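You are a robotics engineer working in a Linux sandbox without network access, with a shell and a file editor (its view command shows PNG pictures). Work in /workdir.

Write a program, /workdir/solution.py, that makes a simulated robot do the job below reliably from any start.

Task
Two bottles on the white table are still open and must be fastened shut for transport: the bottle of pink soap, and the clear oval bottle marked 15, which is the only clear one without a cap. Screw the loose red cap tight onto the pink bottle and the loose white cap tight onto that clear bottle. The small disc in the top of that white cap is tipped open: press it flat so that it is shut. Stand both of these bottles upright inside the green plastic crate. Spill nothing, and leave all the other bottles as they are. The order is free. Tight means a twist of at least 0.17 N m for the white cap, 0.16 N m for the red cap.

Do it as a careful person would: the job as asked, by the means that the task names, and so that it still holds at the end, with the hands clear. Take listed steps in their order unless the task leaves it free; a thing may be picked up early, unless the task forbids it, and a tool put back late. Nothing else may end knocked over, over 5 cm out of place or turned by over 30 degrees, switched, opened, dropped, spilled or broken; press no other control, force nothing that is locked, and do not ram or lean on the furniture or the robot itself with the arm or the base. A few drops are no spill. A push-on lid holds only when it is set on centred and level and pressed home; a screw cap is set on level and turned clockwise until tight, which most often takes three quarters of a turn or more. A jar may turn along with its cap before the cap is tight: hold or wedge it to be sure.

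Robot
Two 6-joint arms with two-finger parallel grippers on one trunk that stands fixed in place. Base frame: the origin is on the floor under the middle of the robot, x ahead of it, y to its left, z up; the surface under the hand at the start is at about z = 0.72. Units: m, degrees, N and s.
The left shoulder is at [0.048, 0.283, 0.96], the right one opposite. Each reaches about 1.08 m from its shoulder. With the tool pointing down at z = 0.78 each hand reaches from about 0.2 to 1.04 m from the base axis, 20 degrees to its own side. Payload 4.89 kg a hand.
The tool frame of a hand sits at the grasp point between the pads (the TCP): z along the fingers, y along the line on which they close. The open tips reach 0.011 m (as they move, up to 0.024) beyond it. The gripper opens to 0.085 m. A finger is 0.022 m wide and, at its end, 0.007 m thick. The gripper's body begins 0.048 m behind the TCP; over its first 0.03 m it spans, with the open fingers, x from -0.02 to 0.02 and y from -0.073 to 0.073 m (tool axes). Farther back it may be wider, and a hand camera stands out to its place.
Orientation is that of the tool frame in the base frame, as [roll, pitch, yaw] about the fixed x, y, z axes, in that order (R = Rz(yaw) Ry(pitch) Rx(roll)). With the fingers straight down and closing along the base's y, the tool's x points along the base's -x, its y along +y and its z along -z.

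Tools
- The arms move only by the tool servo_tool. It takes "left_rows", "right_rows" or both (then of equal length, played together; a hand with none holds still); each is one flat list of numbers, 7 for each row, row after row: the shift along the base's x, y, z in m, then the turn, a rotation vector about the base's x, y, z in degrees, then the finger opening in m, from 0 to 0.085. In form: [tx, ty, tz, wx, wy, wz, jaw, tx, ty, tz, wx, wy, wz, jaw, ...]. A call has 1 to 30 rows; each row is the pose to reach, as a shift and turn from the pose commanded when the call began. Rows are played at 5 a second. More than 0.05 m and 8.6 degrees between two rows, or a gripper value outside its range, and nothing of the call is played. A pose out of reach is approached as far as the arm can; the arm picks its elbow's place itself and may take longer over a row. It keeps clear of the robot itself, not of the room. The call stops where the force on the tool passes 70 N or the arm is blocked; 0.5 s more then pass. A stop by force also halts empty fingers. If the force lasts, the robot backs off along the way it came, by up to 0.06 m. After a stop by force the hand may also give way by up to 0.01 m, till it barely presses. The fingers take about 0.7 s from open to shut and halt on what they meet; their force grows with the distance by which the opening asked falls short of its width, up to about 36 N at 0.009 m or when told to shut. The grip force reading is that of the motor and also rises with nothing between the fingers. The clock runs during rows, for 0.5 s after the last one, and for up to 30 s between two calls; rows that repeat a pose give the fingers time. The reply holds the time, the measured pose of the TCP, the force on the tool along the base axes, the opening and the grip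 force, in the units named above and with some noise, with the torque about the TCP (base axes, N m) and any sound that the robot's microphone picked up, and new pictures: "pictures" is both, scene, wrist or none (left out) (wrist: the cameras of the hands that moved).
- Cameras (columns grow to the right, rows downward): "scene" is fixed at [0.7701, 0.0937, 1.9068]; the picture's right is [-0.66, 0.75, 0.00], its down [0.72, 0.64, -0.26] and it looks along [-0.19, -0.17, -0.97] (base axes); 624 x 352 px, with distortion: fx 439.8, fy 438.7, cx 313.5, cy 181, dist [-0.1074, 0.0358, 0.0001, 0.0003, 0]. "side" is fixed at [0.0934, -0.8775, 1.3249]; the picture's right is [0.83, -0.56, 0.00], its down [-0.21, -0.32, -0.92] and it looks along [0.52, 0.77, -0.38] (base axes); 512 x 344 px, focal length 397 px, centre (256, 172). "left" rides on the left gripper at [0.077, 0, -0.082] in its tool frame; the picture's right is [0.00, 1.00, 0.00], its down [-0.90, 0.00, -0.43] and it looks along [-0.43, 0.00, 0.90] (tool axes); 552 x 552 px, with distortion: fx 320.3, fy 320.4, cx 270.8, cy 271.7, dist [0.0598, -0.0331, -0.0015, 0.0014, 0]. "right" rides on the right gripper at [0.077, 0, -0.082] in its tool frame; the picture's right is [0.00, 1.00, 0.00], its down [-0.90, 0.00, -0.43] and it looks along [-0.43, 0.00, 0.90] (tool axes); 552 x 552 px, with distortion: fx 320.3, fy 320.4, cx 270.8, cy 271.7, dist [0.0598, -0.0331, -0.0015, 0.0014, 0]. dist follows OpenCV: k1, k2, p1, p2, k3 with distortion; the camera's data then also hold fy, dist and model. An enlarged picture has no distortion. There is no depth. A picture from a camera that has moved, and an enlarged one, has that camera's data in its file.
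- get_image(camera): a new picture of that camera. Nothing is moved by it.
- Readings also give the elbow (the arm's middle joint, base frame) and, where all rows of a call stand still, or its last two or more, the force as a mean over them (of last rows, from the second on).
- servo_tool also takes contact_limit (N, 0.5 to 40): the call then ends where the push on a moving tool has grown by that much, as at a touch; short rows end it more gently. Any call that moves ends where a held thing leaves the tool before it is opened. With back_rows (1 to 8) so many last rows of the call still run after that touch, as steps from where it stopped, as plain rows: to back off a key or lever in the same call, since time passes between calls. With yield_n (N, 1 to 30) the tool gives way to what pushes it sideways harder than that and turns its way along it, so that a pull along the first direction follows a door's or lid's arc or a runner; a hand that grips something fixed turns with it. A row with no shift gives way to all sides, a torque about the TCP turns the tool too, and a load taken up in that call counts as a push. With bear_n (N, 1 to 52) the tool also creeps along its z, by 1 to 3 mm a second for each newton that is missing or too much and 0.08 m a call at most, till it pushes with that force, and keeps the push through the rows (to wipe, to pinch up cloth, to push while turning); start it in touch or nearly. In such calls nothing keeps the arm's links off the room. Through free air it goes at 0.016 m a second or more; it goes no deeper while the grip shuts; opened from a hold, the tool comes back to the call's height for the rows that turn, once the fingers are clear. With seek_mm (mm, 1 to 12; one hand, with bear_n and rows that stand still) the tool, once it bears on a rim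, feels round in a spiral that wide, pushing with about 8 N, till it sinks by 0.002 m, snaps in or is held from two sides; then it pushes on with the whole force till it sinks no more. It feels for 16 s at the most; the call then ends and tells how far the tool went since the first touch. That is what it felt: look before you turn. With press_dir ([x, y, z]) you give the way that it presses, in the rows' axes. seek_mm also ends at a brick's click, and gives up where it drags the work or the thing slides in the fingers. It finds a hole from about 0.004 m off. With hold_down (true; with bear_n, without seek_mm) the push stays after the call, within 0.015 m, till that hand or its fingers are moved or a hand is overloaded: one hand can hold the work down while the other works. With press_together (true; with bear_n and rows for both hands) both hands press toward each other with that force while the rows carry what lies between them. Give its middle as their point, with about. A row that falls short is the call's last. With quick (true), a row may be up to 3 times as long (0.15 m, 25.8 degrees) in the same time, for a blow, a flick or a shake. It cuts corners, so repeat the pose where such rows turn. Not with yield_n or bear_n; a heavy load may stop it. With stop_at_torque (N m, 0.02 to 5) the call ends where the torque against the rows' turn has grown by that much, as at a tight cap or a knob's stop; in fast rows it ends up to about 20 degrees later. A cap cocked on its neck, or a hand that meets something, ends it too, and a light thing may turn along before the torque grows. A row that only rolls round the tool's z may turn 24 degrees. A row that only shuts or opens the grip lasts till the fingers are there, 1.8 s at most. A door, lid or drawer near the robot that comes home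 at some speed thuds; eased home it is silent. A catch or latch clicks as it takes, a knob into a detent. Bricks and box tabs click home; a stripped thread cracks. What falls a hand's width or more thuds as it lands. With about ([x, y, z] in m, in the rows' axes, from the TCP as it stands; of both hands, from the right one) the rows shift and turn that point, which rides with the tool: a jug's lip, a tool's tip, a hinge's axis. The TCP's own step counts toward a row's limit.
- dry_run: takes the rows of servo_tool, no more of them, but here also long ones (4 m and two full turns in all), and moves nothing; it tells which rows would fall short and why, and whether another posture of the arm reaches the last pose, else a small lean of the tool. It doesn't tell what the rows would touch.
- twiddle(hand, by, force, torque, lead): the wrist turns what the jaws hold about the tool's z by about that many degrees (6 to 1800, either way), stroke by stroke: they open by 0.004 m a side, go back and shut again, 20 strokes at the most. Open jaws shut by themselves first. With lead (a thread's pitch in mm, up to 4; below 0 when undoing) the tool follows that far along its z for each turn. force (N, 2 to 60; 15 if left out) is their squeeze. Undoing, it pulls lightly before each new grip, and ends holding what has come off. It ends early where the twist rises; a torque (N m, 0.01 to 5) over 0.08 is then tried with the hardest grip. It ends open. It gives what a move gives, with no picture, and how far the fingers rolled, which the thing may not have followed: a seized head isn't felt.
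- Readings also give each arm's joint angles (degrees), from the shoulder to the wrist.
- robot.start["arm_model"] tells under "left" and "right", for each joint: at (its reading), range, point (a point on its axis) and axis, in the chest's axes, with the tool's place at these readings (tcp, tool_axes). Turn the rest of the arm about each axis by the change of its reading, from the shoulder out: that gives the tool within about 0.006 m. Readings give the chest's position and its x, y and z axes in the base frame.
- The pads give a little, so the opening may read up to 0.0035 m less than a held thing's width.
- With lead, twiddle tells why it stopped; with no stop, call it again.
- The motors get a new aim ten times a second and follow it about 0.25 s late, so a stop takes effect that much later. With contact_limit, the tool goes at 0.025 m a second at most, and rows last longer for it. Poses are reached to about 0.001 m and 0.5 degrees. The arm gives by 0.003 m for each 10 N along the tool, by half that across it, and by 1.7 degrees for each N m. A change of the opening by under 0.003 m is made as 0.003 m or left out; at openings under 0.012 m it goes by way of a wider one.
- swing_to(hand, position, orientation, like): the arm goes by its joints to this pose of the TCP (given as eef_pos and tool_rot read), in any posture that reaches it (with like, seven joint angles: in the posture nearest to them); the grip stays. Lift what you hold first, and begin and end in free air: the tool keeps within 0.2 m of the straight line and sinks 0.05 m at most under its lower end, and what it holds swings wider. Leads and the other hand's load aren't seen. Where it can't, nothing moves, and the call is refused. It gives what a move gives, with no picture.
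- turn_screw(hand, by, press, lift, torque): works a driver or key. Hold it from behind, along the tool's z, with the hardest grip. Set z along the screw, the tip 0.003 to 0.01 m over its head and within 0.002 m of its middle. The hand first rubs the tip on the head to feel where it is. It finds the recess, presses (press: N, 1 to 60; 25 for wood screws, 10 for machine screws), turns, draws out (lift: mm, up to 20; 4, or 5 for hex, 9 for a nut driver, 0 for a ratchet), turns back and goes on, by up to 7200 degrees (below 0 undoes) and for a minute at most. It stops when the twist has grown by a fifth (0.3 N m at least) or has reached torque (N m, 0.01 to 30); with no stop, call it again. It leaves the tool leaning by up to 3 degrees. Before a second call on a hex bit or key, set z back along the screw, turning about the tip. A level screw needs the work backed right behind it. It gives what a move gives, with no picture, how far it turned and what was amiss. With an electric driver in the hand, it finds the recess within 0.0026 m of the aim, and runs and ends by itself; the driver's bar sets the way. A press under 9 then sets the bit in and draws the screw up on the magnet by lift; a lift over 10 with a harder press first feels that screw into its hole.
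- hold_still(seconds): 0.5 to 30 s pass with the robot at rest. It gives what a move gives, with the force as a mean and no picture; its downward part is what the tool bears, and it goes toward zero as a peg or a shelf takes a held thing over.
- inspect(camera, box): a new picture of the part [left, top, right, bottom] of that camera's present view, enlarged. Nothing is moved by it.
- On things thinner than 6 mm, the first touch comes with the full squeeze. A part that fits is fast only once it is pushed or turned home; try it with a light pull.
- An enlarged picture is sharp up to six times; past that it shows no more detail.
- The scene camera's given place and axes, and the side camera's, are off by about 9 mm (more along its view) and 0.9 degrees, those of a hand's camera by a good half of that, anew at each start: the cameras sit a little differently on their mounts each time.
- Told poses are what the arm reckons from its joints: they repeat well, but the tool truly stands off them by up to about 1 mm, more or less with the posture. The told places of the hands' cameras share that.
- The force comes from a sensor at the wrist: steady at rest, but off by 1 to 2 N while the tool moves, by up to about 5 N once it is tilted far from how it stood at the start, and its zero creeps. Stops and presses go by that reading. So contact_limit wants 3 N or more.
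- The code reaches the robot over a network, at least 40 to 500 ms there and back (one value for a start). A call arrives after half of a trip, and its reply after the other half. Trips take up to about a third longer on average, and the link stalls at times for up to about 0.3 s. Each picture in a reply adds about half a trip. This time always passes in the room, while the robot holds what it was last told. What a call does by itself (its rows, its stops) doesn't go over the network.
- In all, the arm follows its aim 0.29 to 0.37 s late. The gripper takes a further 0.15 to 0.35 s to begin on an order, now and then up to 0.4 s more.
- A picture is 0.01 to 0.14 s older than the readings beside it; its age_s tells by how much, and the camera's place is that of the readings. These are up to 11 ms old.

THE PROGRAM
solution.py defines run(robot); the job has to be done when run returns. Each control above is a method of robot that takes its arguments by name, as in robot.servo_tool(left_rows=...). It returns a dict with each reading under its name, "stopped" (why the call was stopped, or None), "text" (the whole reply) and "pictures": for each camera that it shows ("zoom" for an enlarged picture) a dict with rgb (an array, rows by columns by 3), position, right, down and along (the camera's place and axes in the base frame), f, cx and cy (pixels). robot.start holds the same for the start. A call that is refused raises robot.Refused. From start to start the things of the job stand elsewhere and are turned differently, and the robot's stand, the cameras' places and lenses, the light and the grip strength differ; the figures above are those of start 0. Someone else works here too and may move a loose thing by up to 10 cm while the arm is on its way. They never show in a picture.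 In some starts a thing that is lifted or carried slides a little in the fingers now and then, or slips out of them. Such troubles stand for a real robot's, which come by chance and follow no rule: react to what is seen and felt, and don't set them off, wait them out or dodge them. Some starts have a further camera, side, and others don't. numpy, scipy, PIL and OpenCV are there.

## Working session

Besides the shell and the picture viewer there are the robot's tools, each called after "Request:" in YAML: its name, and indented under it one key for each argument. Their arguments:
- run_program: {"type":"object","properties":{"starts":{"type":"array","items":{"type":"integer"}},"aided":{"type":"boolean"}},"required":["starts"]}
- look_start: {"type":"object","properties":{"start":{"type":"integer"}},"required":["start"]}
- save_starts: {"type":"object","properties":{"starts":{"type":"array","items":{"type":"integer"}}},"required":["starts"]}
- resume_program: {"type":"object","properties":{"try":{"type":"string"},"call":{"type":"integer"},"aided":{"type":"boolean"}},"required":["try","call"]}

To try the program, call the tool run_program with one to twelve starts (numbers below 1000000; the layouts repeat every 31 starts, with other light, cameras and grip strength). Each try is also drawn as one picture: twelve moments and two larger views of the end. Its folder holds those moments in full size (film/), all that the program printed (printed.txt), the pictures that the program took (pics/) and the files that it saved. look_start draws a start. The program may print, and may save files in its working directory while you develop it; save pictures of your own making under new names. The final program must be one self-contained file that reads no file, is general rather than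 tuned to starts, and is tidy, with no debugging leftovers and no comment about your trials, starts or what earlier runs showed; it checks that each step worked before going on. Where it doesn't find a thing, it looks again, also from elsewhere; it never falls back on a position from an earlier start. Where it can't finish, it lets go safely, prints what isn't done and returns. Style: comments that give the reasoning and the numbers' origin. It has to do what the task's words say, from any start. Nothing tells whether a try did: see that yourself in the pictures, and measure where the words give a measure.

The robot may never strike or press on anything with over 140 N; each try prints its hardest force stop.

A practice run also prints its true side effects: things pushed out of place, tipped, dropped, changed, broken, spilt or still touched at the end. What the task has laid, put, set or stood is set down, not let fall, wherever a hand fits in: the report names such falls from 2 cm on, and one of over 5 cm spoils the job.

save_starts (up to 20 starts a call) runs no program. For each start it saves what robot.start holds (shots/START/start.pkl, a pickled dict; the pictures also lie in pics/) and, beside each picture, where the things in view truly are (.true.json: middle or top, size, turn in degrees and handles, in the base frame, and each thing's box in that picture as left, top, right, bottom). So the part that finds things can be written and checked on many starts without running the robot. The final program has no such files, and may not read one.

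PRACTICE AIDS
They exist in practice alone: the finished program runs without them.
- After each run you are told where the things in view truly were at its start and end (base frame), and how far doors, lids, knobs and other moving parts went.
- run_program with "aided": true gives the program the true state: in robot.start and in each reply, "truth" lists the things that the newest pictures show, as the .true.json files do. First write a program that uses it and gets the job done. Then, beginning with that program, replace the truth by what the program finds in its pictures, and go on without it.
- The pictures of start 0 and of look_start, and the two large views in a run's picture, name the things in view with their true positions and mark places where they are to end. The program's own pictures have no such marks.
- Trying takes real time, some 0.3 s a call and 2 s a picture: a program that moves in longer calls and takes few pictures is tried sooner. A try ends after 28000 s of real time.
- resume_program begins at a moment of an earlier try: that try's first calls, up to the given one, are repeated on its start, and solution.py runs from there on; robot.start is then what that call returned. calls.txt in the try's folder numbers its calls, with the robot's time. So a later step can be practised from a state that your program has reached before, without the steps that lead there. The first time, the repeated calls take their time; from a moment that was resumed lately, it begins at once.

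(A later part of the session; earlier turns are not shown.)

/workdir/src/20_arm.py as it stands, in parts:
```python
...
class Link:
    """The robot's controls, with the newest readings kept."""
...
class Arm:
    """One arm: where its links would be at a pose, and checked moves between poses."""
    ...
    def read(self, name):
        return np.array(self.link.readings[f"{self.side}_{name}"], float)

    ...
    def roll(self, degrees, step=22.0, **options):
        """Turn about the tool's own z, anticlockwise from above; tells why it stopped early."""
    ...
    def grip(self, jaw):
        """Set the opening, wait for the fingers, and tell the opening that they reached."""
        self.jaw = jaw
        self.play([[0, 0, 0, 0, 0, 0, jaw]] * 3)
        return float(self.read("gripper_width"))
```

```bash
cd /workdir; for s in 1 2 23; do echo == $s; grep -v "^place\|^{" runs/014_start$s/log.txt | cut -c1-170; done
```

```text
== 1
pick red cap [  0.51    0.08    0.749 -23.341   0.   ] room 0.0795
shift 0.0
in hand red cap True [-0.3251 -0.4539 19.8987] 0 0.03
in hand red cap True [ 0.8576 -0.0109 19.5986] 0 0.03
shift 0.0
cap shift [ 0.2 -0.8 -0.6] 0
set on depth 0.0125 force [ 0.3 -0.1  1.1]
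shift 0.001
run down [   0.0018   -0.0001   -0.0028 -300.2688   -0.3   ] [-0.07  0.03  0.03]
shift 0.001
run down [   0.0009   -0.0002   -0.0005 -299.8948   -0.1   ] [0.14 0.17 0.02]
station [0.58 0.2  0.72] -90.0
shift 0.0
load pink bottle [-1.0991 -0.1298 85.6997] 0 0.03 [ 0.2 -0.2 -2.2]
load pink bottle [-0.9528  0.1175 85.2975] 0 0.03 [ 0.5 -0.1 -2.7]
load pink bottle [-1.1271 -0.1223 85.8071] 0 0.03 [ 0.1  0.3 -2.2]
touch down [-0.4  0.   0. ]
shift 0.0
held 0.0495 [ -14.4   34.8    0.   119.3  130.7   33.2 -117.2]
shift 0.0
twist -0.23 after -5.646539048292709 [0.  0.8 0.8]
FAILED Trouble('the left arm fell short of [  0.583   0.285   1.    -90.446   0.   ]') [  0.5834   0.2847   0.9977 -90.3929   4.1   ] [  0.5827   0.1986   0.9297 155.0998
Traceback (most recent call last):
  File "solution.py", line 662, in run
    try: job.do()
         ~~~~~~^^
  File "solution.py", line 577, in do
    self.release()
    ~~~~~~~~~~~~^^
  File "solution.py", line 565, in release
    arm.move(way[0])
    ~~~~~~~~^^^^^^^^
  File "solution.py", line 194, in move
    raise Trouble(f"the {self.side} arm fell short of {np.round(via, 3)}")
<run_path>.Trouble: the left arm fell short of [  0.583   0.285   1.    -90.446   0.   ]

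== 2
pick red cap [ 0.41    0.08    0.749  11.7689  0.    ] room 0.015
shift 0.0
in hand red cap True [-0.1669  0.4686 19.5003] 0 0.0297
in hand red cap True [-0.0344  0.     19.7   ] 0 0.0297
shift 0.0
cap shift [ 0.   0.  -0.7] 0
set on depth 0.0124 force [-0.2  0.4  0.4]
shift 0.0
run down [   0.0003   -0.0001   -0.0024 -299.6582   -0.    ] [-0.11 -0.09  0.02]
shift 0.0
run down [   0.0007   -0.0002   -0.0004 -299.8588   -0.1   ] [0.01 0.01 0.06]
station [0.52 0.24 0.72] -90.0
shift 0.0
load pink bottle [-0.2684  0.5381 85.1986] 0 0.0297 [-0.5  0.2 -3.5]
load pink bottle [-0.2903  0.7906 85.4029] 1 0.0297 [-0.2 -1.2 -3.2]
load pink bottle [-0.2975  0.0804 85.1016] 1 0.0297 [-0.2  0.1 -2.9]
touch down [ 0.   0.3 -0.5]
shift 0.0
held 0.0515 [ -21.3   28.9    0.   128.5  125.4   36.2 -127.6]
shift 0.0
twist -0.24 after -6.58571538194974 [ 0.   0.5 -0.1]
shift 0.0
load pink bottle [ 0.3301 -0.4805 86.4   ] 0 0.0299 [ 0.3  0.1 -3. ]
load pink bottle [ 1.2252 -0.1102 85.698 ] 0 0.0299 [-0.3  0.7 -2.6]
load pink bottle [ 1.0263 -0.4144 85.7966] 1 0.0299 [-0.2  0.3 -2.7]
touch down [-0.0205  0.2604  0.1   ]
pick white cap [ 0.4     0.22    0.749  79.3926  0.    ] room 0.0099
shift 0.0
in hand white cap True [-0.0869  0.4422 17.5991] 1 0.0255
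in hand white cap True [ 0.146  -0.511  17.6957] 0 0.0255
shift 0.0
cap shift [-0.2  0.3  0.3] 0
set on depth 0.014 force [-0.2 -0.1  0.4]
shift 0.002
run down [   0.0025   -0.0002   -0.0027 -300.2592    0.1   ] [-0.08 -0.04  0.  ]
shift 0.0014
run down [   0.0015    0.0005   -0.001  -299.9363   -0.2   ] [0.04 0.08 0.03]
station [0.52 0.24 0.72] -90.0
shift 0.0
load oval bottle [-0.724  -0.2751 89.7976] 0 0.0255 [ 0.2  0.2 -2.7]
load oval bottle [-0.1435 -0.3238 90.0049] 1 0.0255 [-0.3 -0.2 -1.7]
load oval bottle [-0.1022  0.1821 90.0006] 0 0.0255 [ 0.2 -0.1 -1.3]
touch down [-0.1 -0.   0. ]
shift 0.0
held 0.0324 [ -21.4   29.1    0.   128.5  124.9   36.  -128.7]
shift 0.0
twist -0.23 after -4.389170868584017 [-0.1 -0.4 -0.1]
press -0.000500000000000056 [-1.9 -1.9 20.8]
press -0.0006000000000000449 [-5.3 -5.7 44.9]
FAILED Trouble('the right arm fell short of [  0.519   0.24    0.928 161.9     0.   ]') [  0.519    0.246    0.7953 -90.4661  60.2012] [  0.5189   0.2402   0.9079 161.9  
Traceback (most recent call last):
  File "solution.py", line 662, in run
    try: job.do()
         ~~~~~~^^
  File "solution.py", line 576, in do
    self.shut_disc(bottle)
    ~~~~~~~~~~~~~~^^^^^^^^
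  File "solution.py", line 539, in shut_disc
    arm.move(shifted(flat, 0.02 * UP), 0.005)
    ~~~~~~~~^^^^^^^^^^^^^^^^^^^^^^^^^^^^^^^^^
  File "solution.py", line 194, in move
    raise Trouble(f"the {self.side} arm fell short of {np.round(via, 3)}")
<run_path>.Trouble: the right arm fell short of [  0.519   0.24    0.928 161.9     0.   ]

== 23
pick red cap [  0.46     0.03     0.749  -30.3957   0.    ] room 0.0535
shift 0.0
FAILED Trouble('the left arm stopped in row 6 (left hand): the held thing left the tool; the commanded pose is now the measured one') [  0.4599   0.0304   0.7695 -30.4003
Traceback (most recent call last):
  File "solution.py", line 662, in run
    try: job.do()
         ~~~~~~^^
  File "solution.py", line 572, in do
    self.put_cap_on(bottle)
    ~~~~~~~~~~~~~~~^^^^^^^^
  File "solution.py", line 454, in put_cap_on
    arm.move(backed(grip, 0.02), 0.005)
    ~~~~~~~~^^^^^^^^^^^^^^^^^^^^^^^^^^^
  File "solution.py", line 189, in move
    stopped = self.play(rows + rows[-1:], **options)
  File "solution.py", line 173, in play
    raise Trouble(f"the {self.side} arm {reply['stopped']}")
<run_path>.Trouble: the left arm stopped in row 6 (left hand): the held thing left the tool; the commanded pose is now the measured one
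```

```bash
cd /workdir; ls runs/014_start2; tail -22 runs/014_start2/calls.txt | cut -c1-330; grep -n "stop_at_torque" -B1 -A1 runs/014_start1/calls.txt | cut -c1-400; tail -4 runs/014_start23/calls.txt | cut -c1-400
```

```text
calls.txt
data.pkl
film
film.png
log.txt
pics
printed.txt
solution.py
274 463.9 s inspect
275 465.1 s servo_tool
276 466.3 s servo_tool
277 467.5 s servo_tool
278 467.6 s get_image
279 468.8 s servo_tool
280 470.6 s servo_tool
281 471.9 s servo_tool
282 473.9 s servo_tool
283 475.1 s servo_tool
284 477.1 s servo_tool
285 478.8 s servo_tool
286 480.0 s servo_tool
287 481.1 s servo_tool
288 483.3 s servo_tool
289 484.6 s servo_tool
290 486.7 s servo_tool
291 488.4 s servo_tool
292 490.2 s servo_tool
293 492.2 s servo_tool
294 492.3 s get_image
295 492.6 s get_image
20 32.4 s servo_tool
21 33.9 s servo_tool
22 34.0 s get_image
23 34.1 s get_image
```

```bash
cd /workdir; grep -n -i "torque\| T \[" runs/010_start1/printed.txt | cut -c1-250 | tail -30; cat dev/e6.py | head -50
```

```text
1:lift t 90.7 left [0.6548, 0.409, 0.9056] [179.8, 0.0, -56.1] F [0.0, 0.3, -2.2] T [-0.04, 0.02, -0.02] w 0.0251 36.7 q [-12.0, 20.5, 0.0, 101.9, 122.3, 89.9, 111.9] stop: None
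2: t 93.8 left [0.5204, 0.2404, 0.9062] [-179.8, -0.1, -134.6] F [0.3, 0.7, -1.6] T [-0.1, 0.06, -0.02] w 0.0251 37.3 q [5.5, 8.0, 0.0, 118.4, 126.6, 89.8, 50.9] stop: None
4:down t 97.4 left [0.5201, 0.2398, 0.8865] [-179.8, -0.1, -134.6] F [0.0, -0.3, -1.1] T [0.05, 0.0, 0.0] w 0.0251 37.4 q [5.6, 9.9, 0.0, 119.8, 129.8, 89.8, 51.0] stop: stopped in row 13 (left hand): the force on the tool changed by as much as was a
7: t 105.8 left [0.52, 0.3325, 1.0152] [179.7, 0.3, 90.2] F [-0.1, -0.2, 0.4] T [0.03, -0.01, -0.02] w 0.0851 0.1 q [-6.1, -3.2, 0.0, 112.2, 109.2, 89.7, -95.9] stop: None
8: t 108.3 left [0.5207, 0.3325, 0.9454] [-179.6, 59.7, 90.1] F [0.2, 0.0, 1.2] T [0.24, -0.03, -0.07] w 0.0851 0.0 q [-31.0, 10.4, 0.0, 118.1, 86.9, 42.5, -140.1] stop: None
9: t 109.9 left [0.5196, 0.3153, 0.8345] [179.7, 59.9, 89.8] F [-0.9, 0.3, 0.7] T [0.16, -0.1, 0.06] w 0.0851 0.1 q [-29.4, 22.9, 0.0, 124.8, 107.5, 40.9, -138.4] stop: None
10:at t 112.3 left [0.5199, 0.2457, 0.7955] [-179.9, 60.4, 90.1] F [-0.2, 0.0, 0.3] T [0.14, -0.04, -0.02] w 0.0851 0.1 q [-21.4, 29.1, 0.0, 128.3, 124.7, 36.0, -128.4] stop: None
12:held t 117.0 left [0.52, 0.246, 0.7957] [-179.9, 60.4, 90.1] F [-0.1, 0.3, 1.1] T [0.1, -0.05, -0.03] w 0.032 36.8 q [-21.4, 29.1, 0.0, 128.3, 124.5, 36.0, -128.5] stop: None
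14: t 122.0 right [0.5193, 0.2399, 0.9998] [-180.0, 0.0, -30.0] F [0.0, -0.1, 0.4] T [0.02, -0.01, 0.01] w 0.0505 0.0 q [45.5, 45.1, 0.0, 47.5, 92.6, 90.0, -104.5] stop: None
15: t 124.4 right [0.5206, 0.2401, 0.8883] [-180.0, 0.0, -30.0] F [-0.1, -0.1, 0.7] T [0.02, -0.03, 0.0] w 0.0502 0.2 q [45.5, 48.4, 0.0, 58.1, 106.5, 90.0, -104.4] stop: None
17:grip t 127.0 right [0.5202, 0.2394, 0.8886] [179.8, 0.0, -30.1] F [-1.3, -2.1, 1.4] T [-0.1, 0.04, -0.01] w 0.0251 37.0 q [45.5, 48.4, 0.0, 58.1, 106.2, 90.0, -104.4] stop: None
18: t 127.0 left [0.5205, 0.247, 0.796] [-179.6, 60.5, 90.4] F [1.0, 2.6, 4.2] T [0.14, 0.09, -0.06] w 0.032 37.0 q [-21.5, 29.1, 0.0, 128.1, 124.2, 36.0, -128.5] stop: None
20:turn t 129.0 right [0.5203, 0.2398, 0.8885] [179.8, -0.1, -39.5] F [-1.7, -2.8, 1.1] T [-0.1, -0.01, 0.19] w 0.0251 36.5 q [45.5, 48.5, 0.0, 57.9, 106.2, 90.1, -94.9] stop: None
23:turn t 130.8 right [0.5203, 0.2399, 0.8884] [179.8, -0.2, -49.5] F [-1.0, -2.4, 0.3] T [-0.01, -0.03, 0.29] w 0.0251 36.7 q [45.6, 48.5, 0.0, 58.0, 106.3, 90.2, -84.9] stop: None
26:turn t 132.6 right [0.52, 0.2398, 0.8883] [180.0, -0.2, -59.1] F [-0.8, -1.2, 0.4] T [-0.19, 0.06, 0.47] w 0.0251 36.5 q [45.6, 48.4, 0.0, 58.2, 106.6, 90.1, -75.4] stop: None
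29:turn t 134.5 right [0.5202, 0.2399, 0.8883] [179.8, 0.0, -68.8] F [-2.4, -1.7, 0.6] T [-0.15, 0.08, 0.65] w 0.0257 37.1 q [45.5, 48.5, 0.0, 58.0, 106.3, 89.9, -65.7] stop: None
32:turn t 136.3 right [0.5205, 0.2405, 0.8883] [179.8, 0.1, -79.1] F [-2.0, 1.4, 0.2] T [0.1, 0.01, 0.44] w 0.0257 36.6 q [45.5, 48.5, 0.0, 57.9, 106.3, 89.8, -55.4] stop: None
35:turn t 138.1 right [0.5203, 0.2401, 0.8883] [179.8, -0.1, -88.9] F [-0.6, -0.4, 0.5] T [-0.01, -0.01, 0.57] w 0.0251 37.1 q [45.5, 48.5, 0.0, 57.9, 106.2, 89.9, -45.6] stop: None
38:turn t 139.9 right [0.5204, 0.2405, 0.8882] [179.9, 0.0, -99.1] F [1.1, 1.7, 0.4] T [0.05, -0.04, 0.56] w 0.0257 36.7 q [45.5, 48.5, 0.0, 58.0, 106.4, 89.9, -35.4] stop: None
41:turn t 141.7 right [0.521, 0.24, 0.8883] [-179.8, 0.2, -109.1] F [3.0, 0.7, 0.6] T [-0.03, -0.07, 0.4] w 0.0257 37.1 q [45.5, 48.3, 0.0, 58.4, 107.0, 90.1, -25.4] stop: None
44:turn t 143.5 right [0.5215, 0.2402, 0.8884] [-179.8, 0.1, -118.8] F [2.3, 0.2, 0.3] T [-0.1, -0.13, 0.68] w 0.0251 36.7 q [45.5, 48.4, 0.0, 58.2, 106.7, 90.2, -15.7] stop: None
47:turn t 145.3 right [0.5212, 0.2394, 0.8883] [-179.6, 0.2, -129.0] F [2.7, -0.4, 0.7] T [-0.06, -0.09, 0.53] w 0.0257 36.7 q [45.5, 48.3, 0.0, 58.4, 106.9, 90.3, -5.4] stop: None
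50:turn t 147.1 right [0.5215, 0.2396, 0.8884] [-179.7, 0.1, -139.2] F [3.4, -1.3, 0.4] T [-0.12, -0.19, 0.53] w 0.0251 36.4 q [45.5, 48.4, 0.0, 58.1, 106.6, 90.3, 4.8] stop: None
53:turn t 148.9 right [0.5213, 0.2395, 0.8884] [-179.6, 0.0, -148.9] F [2.0, -2.9, 0.6] T [-0.11, -0.16, 0.58] w 0.0257 37.0 q [45.5, 48.5, 0.0, 58.0, 106.4, 90.3, 14.4] stop: None
56:turn t 150.7 right [0.5208, 0.2392, 0.8884] [-179.6, -0.2, -159.3] F [1.5, -3.1, 0.8] T [-0.14, -0.13, 0.48] w 0.0257 36.6 q [45.5, 48.5, 0.0, 57.8, 106.0, 90.3, 24.8] stop: None
59:turn t 152.5 right [0.5214, 0.2391, 0.8884] [-179.5, 0.3, -169.0] F [1.8, -2.4, 1.1] T [-0.2, -0.19, 0.63] w 0.0251 36.6 q [45.6, 48.4, 0.0, 58.1, 106.5, 90.5, 34.6] stop: None
def run(robot):
    b=Bot(robot); T=b.truth
    h='left'; b.jaw[h]=0.0
    def tr(X=None,w=30):
        rep=b.note(robot.get_image(camera='side'))
        print('   ',[(t['name'][:5],t['centre'],t.get('yaw',t.get('now')),t.get('tilt')) for t in rep['truth'] if t['centre'][0]<0.8 and t['name'][:3] in('oil','whi','fir')])
        if X is not None:
            u=project(rep['pictures']['side'],X); b.zoom('side',[u[0]-w,u[1]-w*.7,u[0]+w,u[1]+w*.7])
    S=np.array([0.52,0.24,0.8]); z=b.pos(h)[2]
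    b.move(h,b.pos(h)+[0,0,0.02],step=0.01); b.show(h,'lift')
    b.move(h,[S[0],S[1],z+0.02],down(123.4-78),step=0.02); b.show(h); tr()
    b.move(h,[S[0],S[1],z-0.01],step=0.002,contact_limit=4); b.show(h,'down'); tr()
    b.move(h,jaw=0.05,hold=2); b.move(h,b.pos(h)+[0,0,0.1]); tr()
    R=down(-90,60); ax=R.apply([0,0,1]); G=np.array([S[0],S[1],0.795])-0.006*np.array([np.cos(np.radians(-90)),np.sin(np.radians(-90)),0])
    b.move(h,G-0.1*ax+[0,0,0.17],down(-90),jaw=0.085); b.show(h)
    b.move(h,G-0.1*ax+[0,0,0.1],R); b.show(h)
    b.move(h,G-0.08*ax,R); b.show(h); b.pic(h)
    b.move(h,G,R,step=0.015); b.show(h,'at'); tr(S+[0,0,0.05],80); b.pic(h)
    b.move(h,jaw=0.045,hold=2); b.move(h,jaw=0.0,hold=3); b.show(h,'held'); tr()
    g='right'
    b.move(g,[S[0],S[1],1.0],down(150),jaw=0.05); b.show(g); b.pic(g)
    b.move(g,[S[0],S[1],0.888],down(150),step=0.02); b.show(g); tr(S+[0,0,0.05],80)
    b.move(g,jaw=0.0,hold=3); b.show(g,'grip'); b.show(h); tr()
    for k in range(14):
        rep=b.rows(g,[[0,0,0,0,0,-2.5*i,0] for i in range(1,5)]); b.show(g,'turn')
        print([l for l in rep['text'].split('\n') if not l.startswith(('left','right','chest','t:'))], rep['left_torque'], rep['left_gripper_width'])
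        tr()
        if rep['stopped'] or np.linalg.norm(rep['right_force'])>25: break
    tr(S+[0,0,0.05],80)
```

```bash
cd /workdir; for s in 1 2 23; do ls -l --time-style=full-iso runs/014_start$s/{solution.py,calls.txt,film.png} | awk '{print $7,$9}'; done; sed -n 116,127p runs/014_start1/calls.txt
cat > dev/trace.py <<'E'
_call=Link.call
def _traced(self,control,**a):
    rep=_call(self,control,**a)
    if control=='servo_tool':
        for side in ('left','right'):
            if side+'_rows' in a:
                r=np.reshape(a[side+'_rows'],(-1,7)); o={k:v for k,v in a.items() if 'rows' not in k}
                extra=[l for l in rep['text'].split('\n') if not l.startswith(('left','right','chest','t:','ok'))]
                TRACE.append(f"{rep['t']} {side} n{len(r)} {r[-1].round(4).tolist()} {o} -> {rep[side+'_eef_pos']} {rep[side+'_tool_rot']} F{rep[side+'_force']} T{rep[side+'_torque']} w{rep[side+'_gripper_width']} q{rep[side+'_joint angles']} {extra}")
    else: TRACE.append(f"{rep.get('t')} {control} {a}")
    return rep
TRACE=[]
Link.call=_traced
E
cat > dev/x1.py <<'E'
def run(robot):
    link=Link(robot); R=Arm(link,'right'); R.jaw=0.0; R.yaw=150
    print(R.where,R.read('torque'))
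    R.roll(-100.0,4.0,stop_at_torque=0.2)
    for k in range(3): R.roll(-4.0,2.0)
    R.grip(0.05); R.grip(0.0)
    for k in range(4): R.roll(-3.0,1.5)
    R.grip(0.05); R.grip(0.0)
    for k in range(6): R.roll(4.0,2.0)
    print('\n'.join(TRACE))
E
cat src/10_head.py src/20_arm.py dev/trace.py dev/x1.py > solution.py
```

```text
00:00:00.000000000 runs/014_start1/calls.txt
00:00:00.000000000 runs/014_start1/film.png
21:28:34.184124205 runs/014_start1/solution.py
00:00:00.000000000 runs/014_start2/calls.txt
00:00:00.000000000 runs/014_start2/film.png
21:28:34.076561918 runs/014_start2/solution.py
00:00:00.000000000 runs/014_start23/calls.txt
00:00:00.000000000 runs/014_start23/film.png
21:28:34.098258314 runs/014_start23/solution.py
116 194.1 s get_image
117 195.4 s servo_tool
118 197.2 s servo_tool
119 198.4 s servo_tool
120 200.4 s servo_tool
121 201.6 s servo_tool
122 203.6 s servo_tool
123 205.4 s servo_tool
124 206.6 s servo_tool
125 208.6 s servo_tool
126 211.0 s servo_tool
127 212.8 s servo_tool
```

Request:
resume_program:
  try: "runs/014_start1"
  call: 121

```text
start 1: the program ran to its end; ended at 229 s after 18 calls; force stops 0; side effects: soap is still touched; soap/cap is still touched; picture: runs/015_start1/film.png
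truly, at the start (base frame, m): pink soap bottle middle [0.676, 0.071, 0.792], turned 64.0 degrees; oil bottle middle [0.654, 0.41, 0.797], turned -9.0 degrees; first oil bottle press disc middle [0.5, 0.22, 0.745], turned to 22.0 degrees (shut 0.0, open 22.0); plastic crate middle [0.601, -0.344, 0.805], turned 177.0 degrees; white cap middle [0.5, 0.22, 0.731], turned -90.0 degrees; red cap middle [0.51, 0.08, 0.73], turned -90.0 degrees
truly, at the end (base frame, m): pink soap bottle middle [0.582, 0.199, 0.793], turned -105.0 degrees; oil bottle middle [0.654, 0.41, 0.797], turned -9.0 degrees; first oil bottle press disc middle [0.5, 0.22, 0.745], turned to 22.0 degrees (shut 0.0, open 22.0); plastic crate middle [0.601, -0.344, 0.805], turned 177.0 degrees; red cap middle [0.582, 0.199, 0.858], turned 159.0 degrees; white cap middle [0.5, 0.22, 0.731], turned -90.0 degrees; maroon rag middle [0.867, 0.23, 0.731], its own corners [[0.827, 0.368, 0.721], [0.751, 0.143, 0.727], [0.926, 0.132, 0.724], [0.961, 0.28, 0.725]], 63% lying open; blue marker cap middle [0.92, 0.41, 0.731], turned -109.0 degrees; masking tape roll middle [0.939, 0.029, 0.729], turned -70.0 degrees; second oil bottle press disc middle [1.009, 0.11, 0.882], turned to 0.0 degrees (shut 0.0, open 22.0); white cap middle [1.009, 0.11, 0.868], turned -107.0 degrees; blank oil bottle middle [1.009, 0.11, 0.797], turned -107.0 degrees; blue marker middle [0.974, 0.39, 0.729], turned -109.0 degrees; sanitiser bottle middle [1.012, 0.322, 0.797], turned -52.0 degrees; near sanitiser bottle press disc middle [1.011, 0.322, 0.882], turned to 14.0 degrees (shut 0.0, open 22.0); white cap middle [1.012, 0.322, 0.868], turned -52.0 degrees
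truly, parts that move: first oil bottle press disc turns from 0 (shut) to 22 (open) degrees: 22 at the start, 22 to 22 on the way, 22 at the end; second oil bottle press disc turns from 0 (shut) to 22 (open) degrees: 0 at the start, 0 to 0 on the way, 0 at the end; third oil bottle press disc turns from 0 (shut) to 22 (open) degrees: 0 at the start, 0 to 0 on the way, 0 at the end; far sanitiser bottle press disc turns from 0 (shut) to 22 (open) degrees: 0 at the start, 0 to 0 on the way, 0 at the end; near sanitiser bottle press disc turns from 0 (shut) to 22 (open) degrees: 14 at the start, 14 to 14 on the way, 14 at the end
 -0.01] w0.0297 q[40.3, 49.6, 0.0, 57.2, 106.8, 90.1, -99.9] []
212.1 right n3 [0.0, 0.0, 0.0, 0.0007, -0.0074, -3.0, 0.0] {} -> [0.5823, 0.1987, 0.8791] [179.9, -0.1, -41.7] F[-0.7, -0.6, 0.8] T[-0.05, -0.03, 0.53] w0.0297 q[40.3, 49.7, 0.0, 57.2, 106.7, 90.1, -97.9] []
213.5 right n3 [0.0, 0.0, 0.0, 0.0004, -0.0074, -3.0, 0.0] {} -> [0.5823, 0.1987, 0.8791] [179.9, 0.0, -44.8] F[0.0, -0.1, 0.6] T[-0.02, 0.02, 0.6] w0.0297 q[40.3, 49.6, 0.0, 57.2, 106.8, 90.1, -94.9] []
214.9 right n3 [0.0, 0.0, 0.0, -0.0037, -0.0037, -3.0, 0.0] {} -> [0.5822, 0.1987, 0.8791] [179.9, 0.0, -47.6] F[-0.5, -0.1, 0.8] T[-0.01, -0.06, 0.68] w0.0297 q[40.3, 49.6, 0.0, 57.3, 106.8, 90.0, -92.1] []
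216.3 right n3 [0.0, 0.0, 0.0, -0.0039, -0.0035, -3.0, 0.0] {} -> [0.5821, 0.1987, 0.8792] [179.9, 0.0, -50.5] F[0.4, 0.3, 0.8] T[-0.04, 0.03, 0.76] w0.0297 q[40.3, 49.6, 0.0, 57.3, 106.9, 90.0, -89.2] []
218.1 right n3 [0.0, 0.0, 0.0, 0.0, 0.0, 0.0, 0.05] {} -> [0.5821, 0.1987, 0.8792] [179.9, 0.0, -52.0] F[-0.1, 0.2, 0.5] T[-0.04, -0.01, 0.02] w0.0505 q[40.3, 49.6, 0.0, 57.3, 106.9, 90.0, -87.7] []
220.1 right n3 [0.0, 0.0, 0.0, 0.0, 0.0, 0.0, 0.0] {} -> [0.5824, 0.1989, 0.8794] [180.0, 0.0, -52.0] F[0.5, 0.4, 0.9] T[-0.01, -0.03, 0.0] w0.0297 q[40.3, 49.6, 0.0, 57.3, 106.9, 90.0, -87.7] []
221.5 right n3 [0.0, 0.0, 0.0, 0.0, 0.0, 4.0, 0.0] {} -> [0.5826, 0.1989, 0.8794] [179.9, 0.0, -48.6] F[-0.1, 0.7, 0.7] T[-0.03, -0.06, -0.3] w0.0297 q[40.3, 49.7, 0.0, 57.2, 106.8, 90.0, -91.1] []
222.9 right n3 [0.0, 0.0, 0.0, 0.0052, 0.0046, 4.0, 0.0] {} -> [0.5826, 0.199, 0.8794] [179.9, 0.0, -44.6] F[0.1, 0.4, 0.7] T[-0.04, -0.01, -0.29] w0.0297 q[40.3, 49.7, 0.0, 57.1, 106.7, 90.0, -95.1] []
224.3 right n3 [0.0, 0.0, 0.0, 0.0049, 0.005, 4.0, 0.0] {} -> [0.5826, 0.199, 0.8795] [179.9, 0.0, -40.5] F[-0.1, 0.3, 0.7] T[-0.01, -0.02, -0.25] w0.0297 q[40.3, 49.7, 0.0, 57.0, 106.6, 90.0, -99.2] []
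225.7 right n3 [0.0, 0.0, 0.0, 0.0045, 0.0053, 4.0, 0.0] {} -> [0.5826, 0.199, 0.8795] [179.9, 0.0, -36.3] F[-0.2, 0.0, 0.9] T[0.01, -0.02, -0.2] w0.0297 q[40.3, 49.7, 0.0, 57.0, 106.6, 90.0, -103.4] []
227.1 right n3 [0.0, 0.0, 0.0, 0.0041, 0.0056, 4.0, 0.0] {} -> [0.5826, 0.199, 0.8795] [179.9, 0.0, -32.0] F[-0.3, -0.1, 0.9] T[0.02, -0.04, -0.14] w0.0297 q[40.3, 49.7, 0.0, 57.0, 106.6, 90.0, -107.7] []
228.5 right n3 [0.0, 0.0, 0.0, 0.0037, 0.0059, 4.0, 0.0] {} -> [0.5826, 0.199, 0.8796] [179.9, 0.0, -27.9] F[-0.3, -0.1, 0.6] T[0.0, -0.05, -0.08] w0.0297 q[40.3, 49.7, 0.0, 57.0, 106.6, 90.1, -111.8] []
```

```bash
cd /workdir; head -8 runs/015_start1/printed.txt | cut -c1-520
```

```text
[ 5.82700000e-01  1.98800000e-01  8.79100000e-01  1.54700000e+02
 -1.11172612e-30] [-0.02 -0.02 -0.25]
202.8 right n26 [0.0, 0.0, 0.0, -0.0, -0.0, -100.0, 0.0] {'stop_at_torque': 0.2} -> [0.5827, 0.1988, 0.879] [179.9, -0.1, -28.6] F[0.0, 0.4, 0.9] T[-0.01, -0.06, -0.27] w0.0297 q[40.3, 49.7, 0.0, 57.2, 106.8, 90.1, -111.1] ['stopped in row 3 (right hand): the torque grew by the amount asked; the commanded pose is now the measured one']
204.2 right n3 [0.0, 0.0, 0.0, 0.0028, -0.0095, -4.0, 0.0] {} -> [0.5824, 0.1987, 0.879] [179.9, -0.1, -31.4] F[-0.9, -0.4, 0.6] T[-0.01, -0.04, 0.26] w0.0297 q[40.3, 49.7, 0.0, 57.2, 106.8, 90.1, -108.3] []
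205.6 right n3 [0.0, 0.0, 0.0, 0.0023, -0.0096, -4.0, 0.0] {} -> [0.5824, 0.1987, 0.879] [179.9, -0.1, -35.3] F[-0.1, -0.3, 1.1] T[0.0, -0.04, 0.28] w0.0297 q[40.3, 49.7, 0.0, 57.2, 106.8, 90.1, -104.3] []
207.0 right n3 [0.0, 0.0, 0.0, 0.0017, -0.0097, -4.0, 0.0] {} -> [0.5824, 0.1987, 0.879] [179.9, -0.1, -39.2] F[0.2, 0.0, 0.4] T[-0.01, -0.01, 0.28] w0.0297 q[40.3, 49.7, 0.0, 57.2, 106.8, 90.1, -100.4] []
208.8 right n3 [0.0, 0.0, 0.0, 0.0, 0.0, 0.0, 0.05] {} -> [0.5824, 0.1987, 0.879] [179.9, -0.1, -39.7] F[0.1, 0.2, 0.5] T[-0.02, 0.01, -0.01] w0.0495 q[40.3, 49.7, 0.0, 57.2, 106.8, 90.1, -99.9] []
210.8 right n3 [0.0, 0.0, 0.0, 0.0, 0.0, 0.0, 0.0] {} -> [0.5825, 0.1988, 0.8791] [179.9, -0.1, -39.7] F[0.3, 0.5, 0.7] T[-0.01, 0.02, -0.01] w0.0297 q[40.3, 49.6, 0.0, 57.2, 106.8, 90.1, -99.9] []
```

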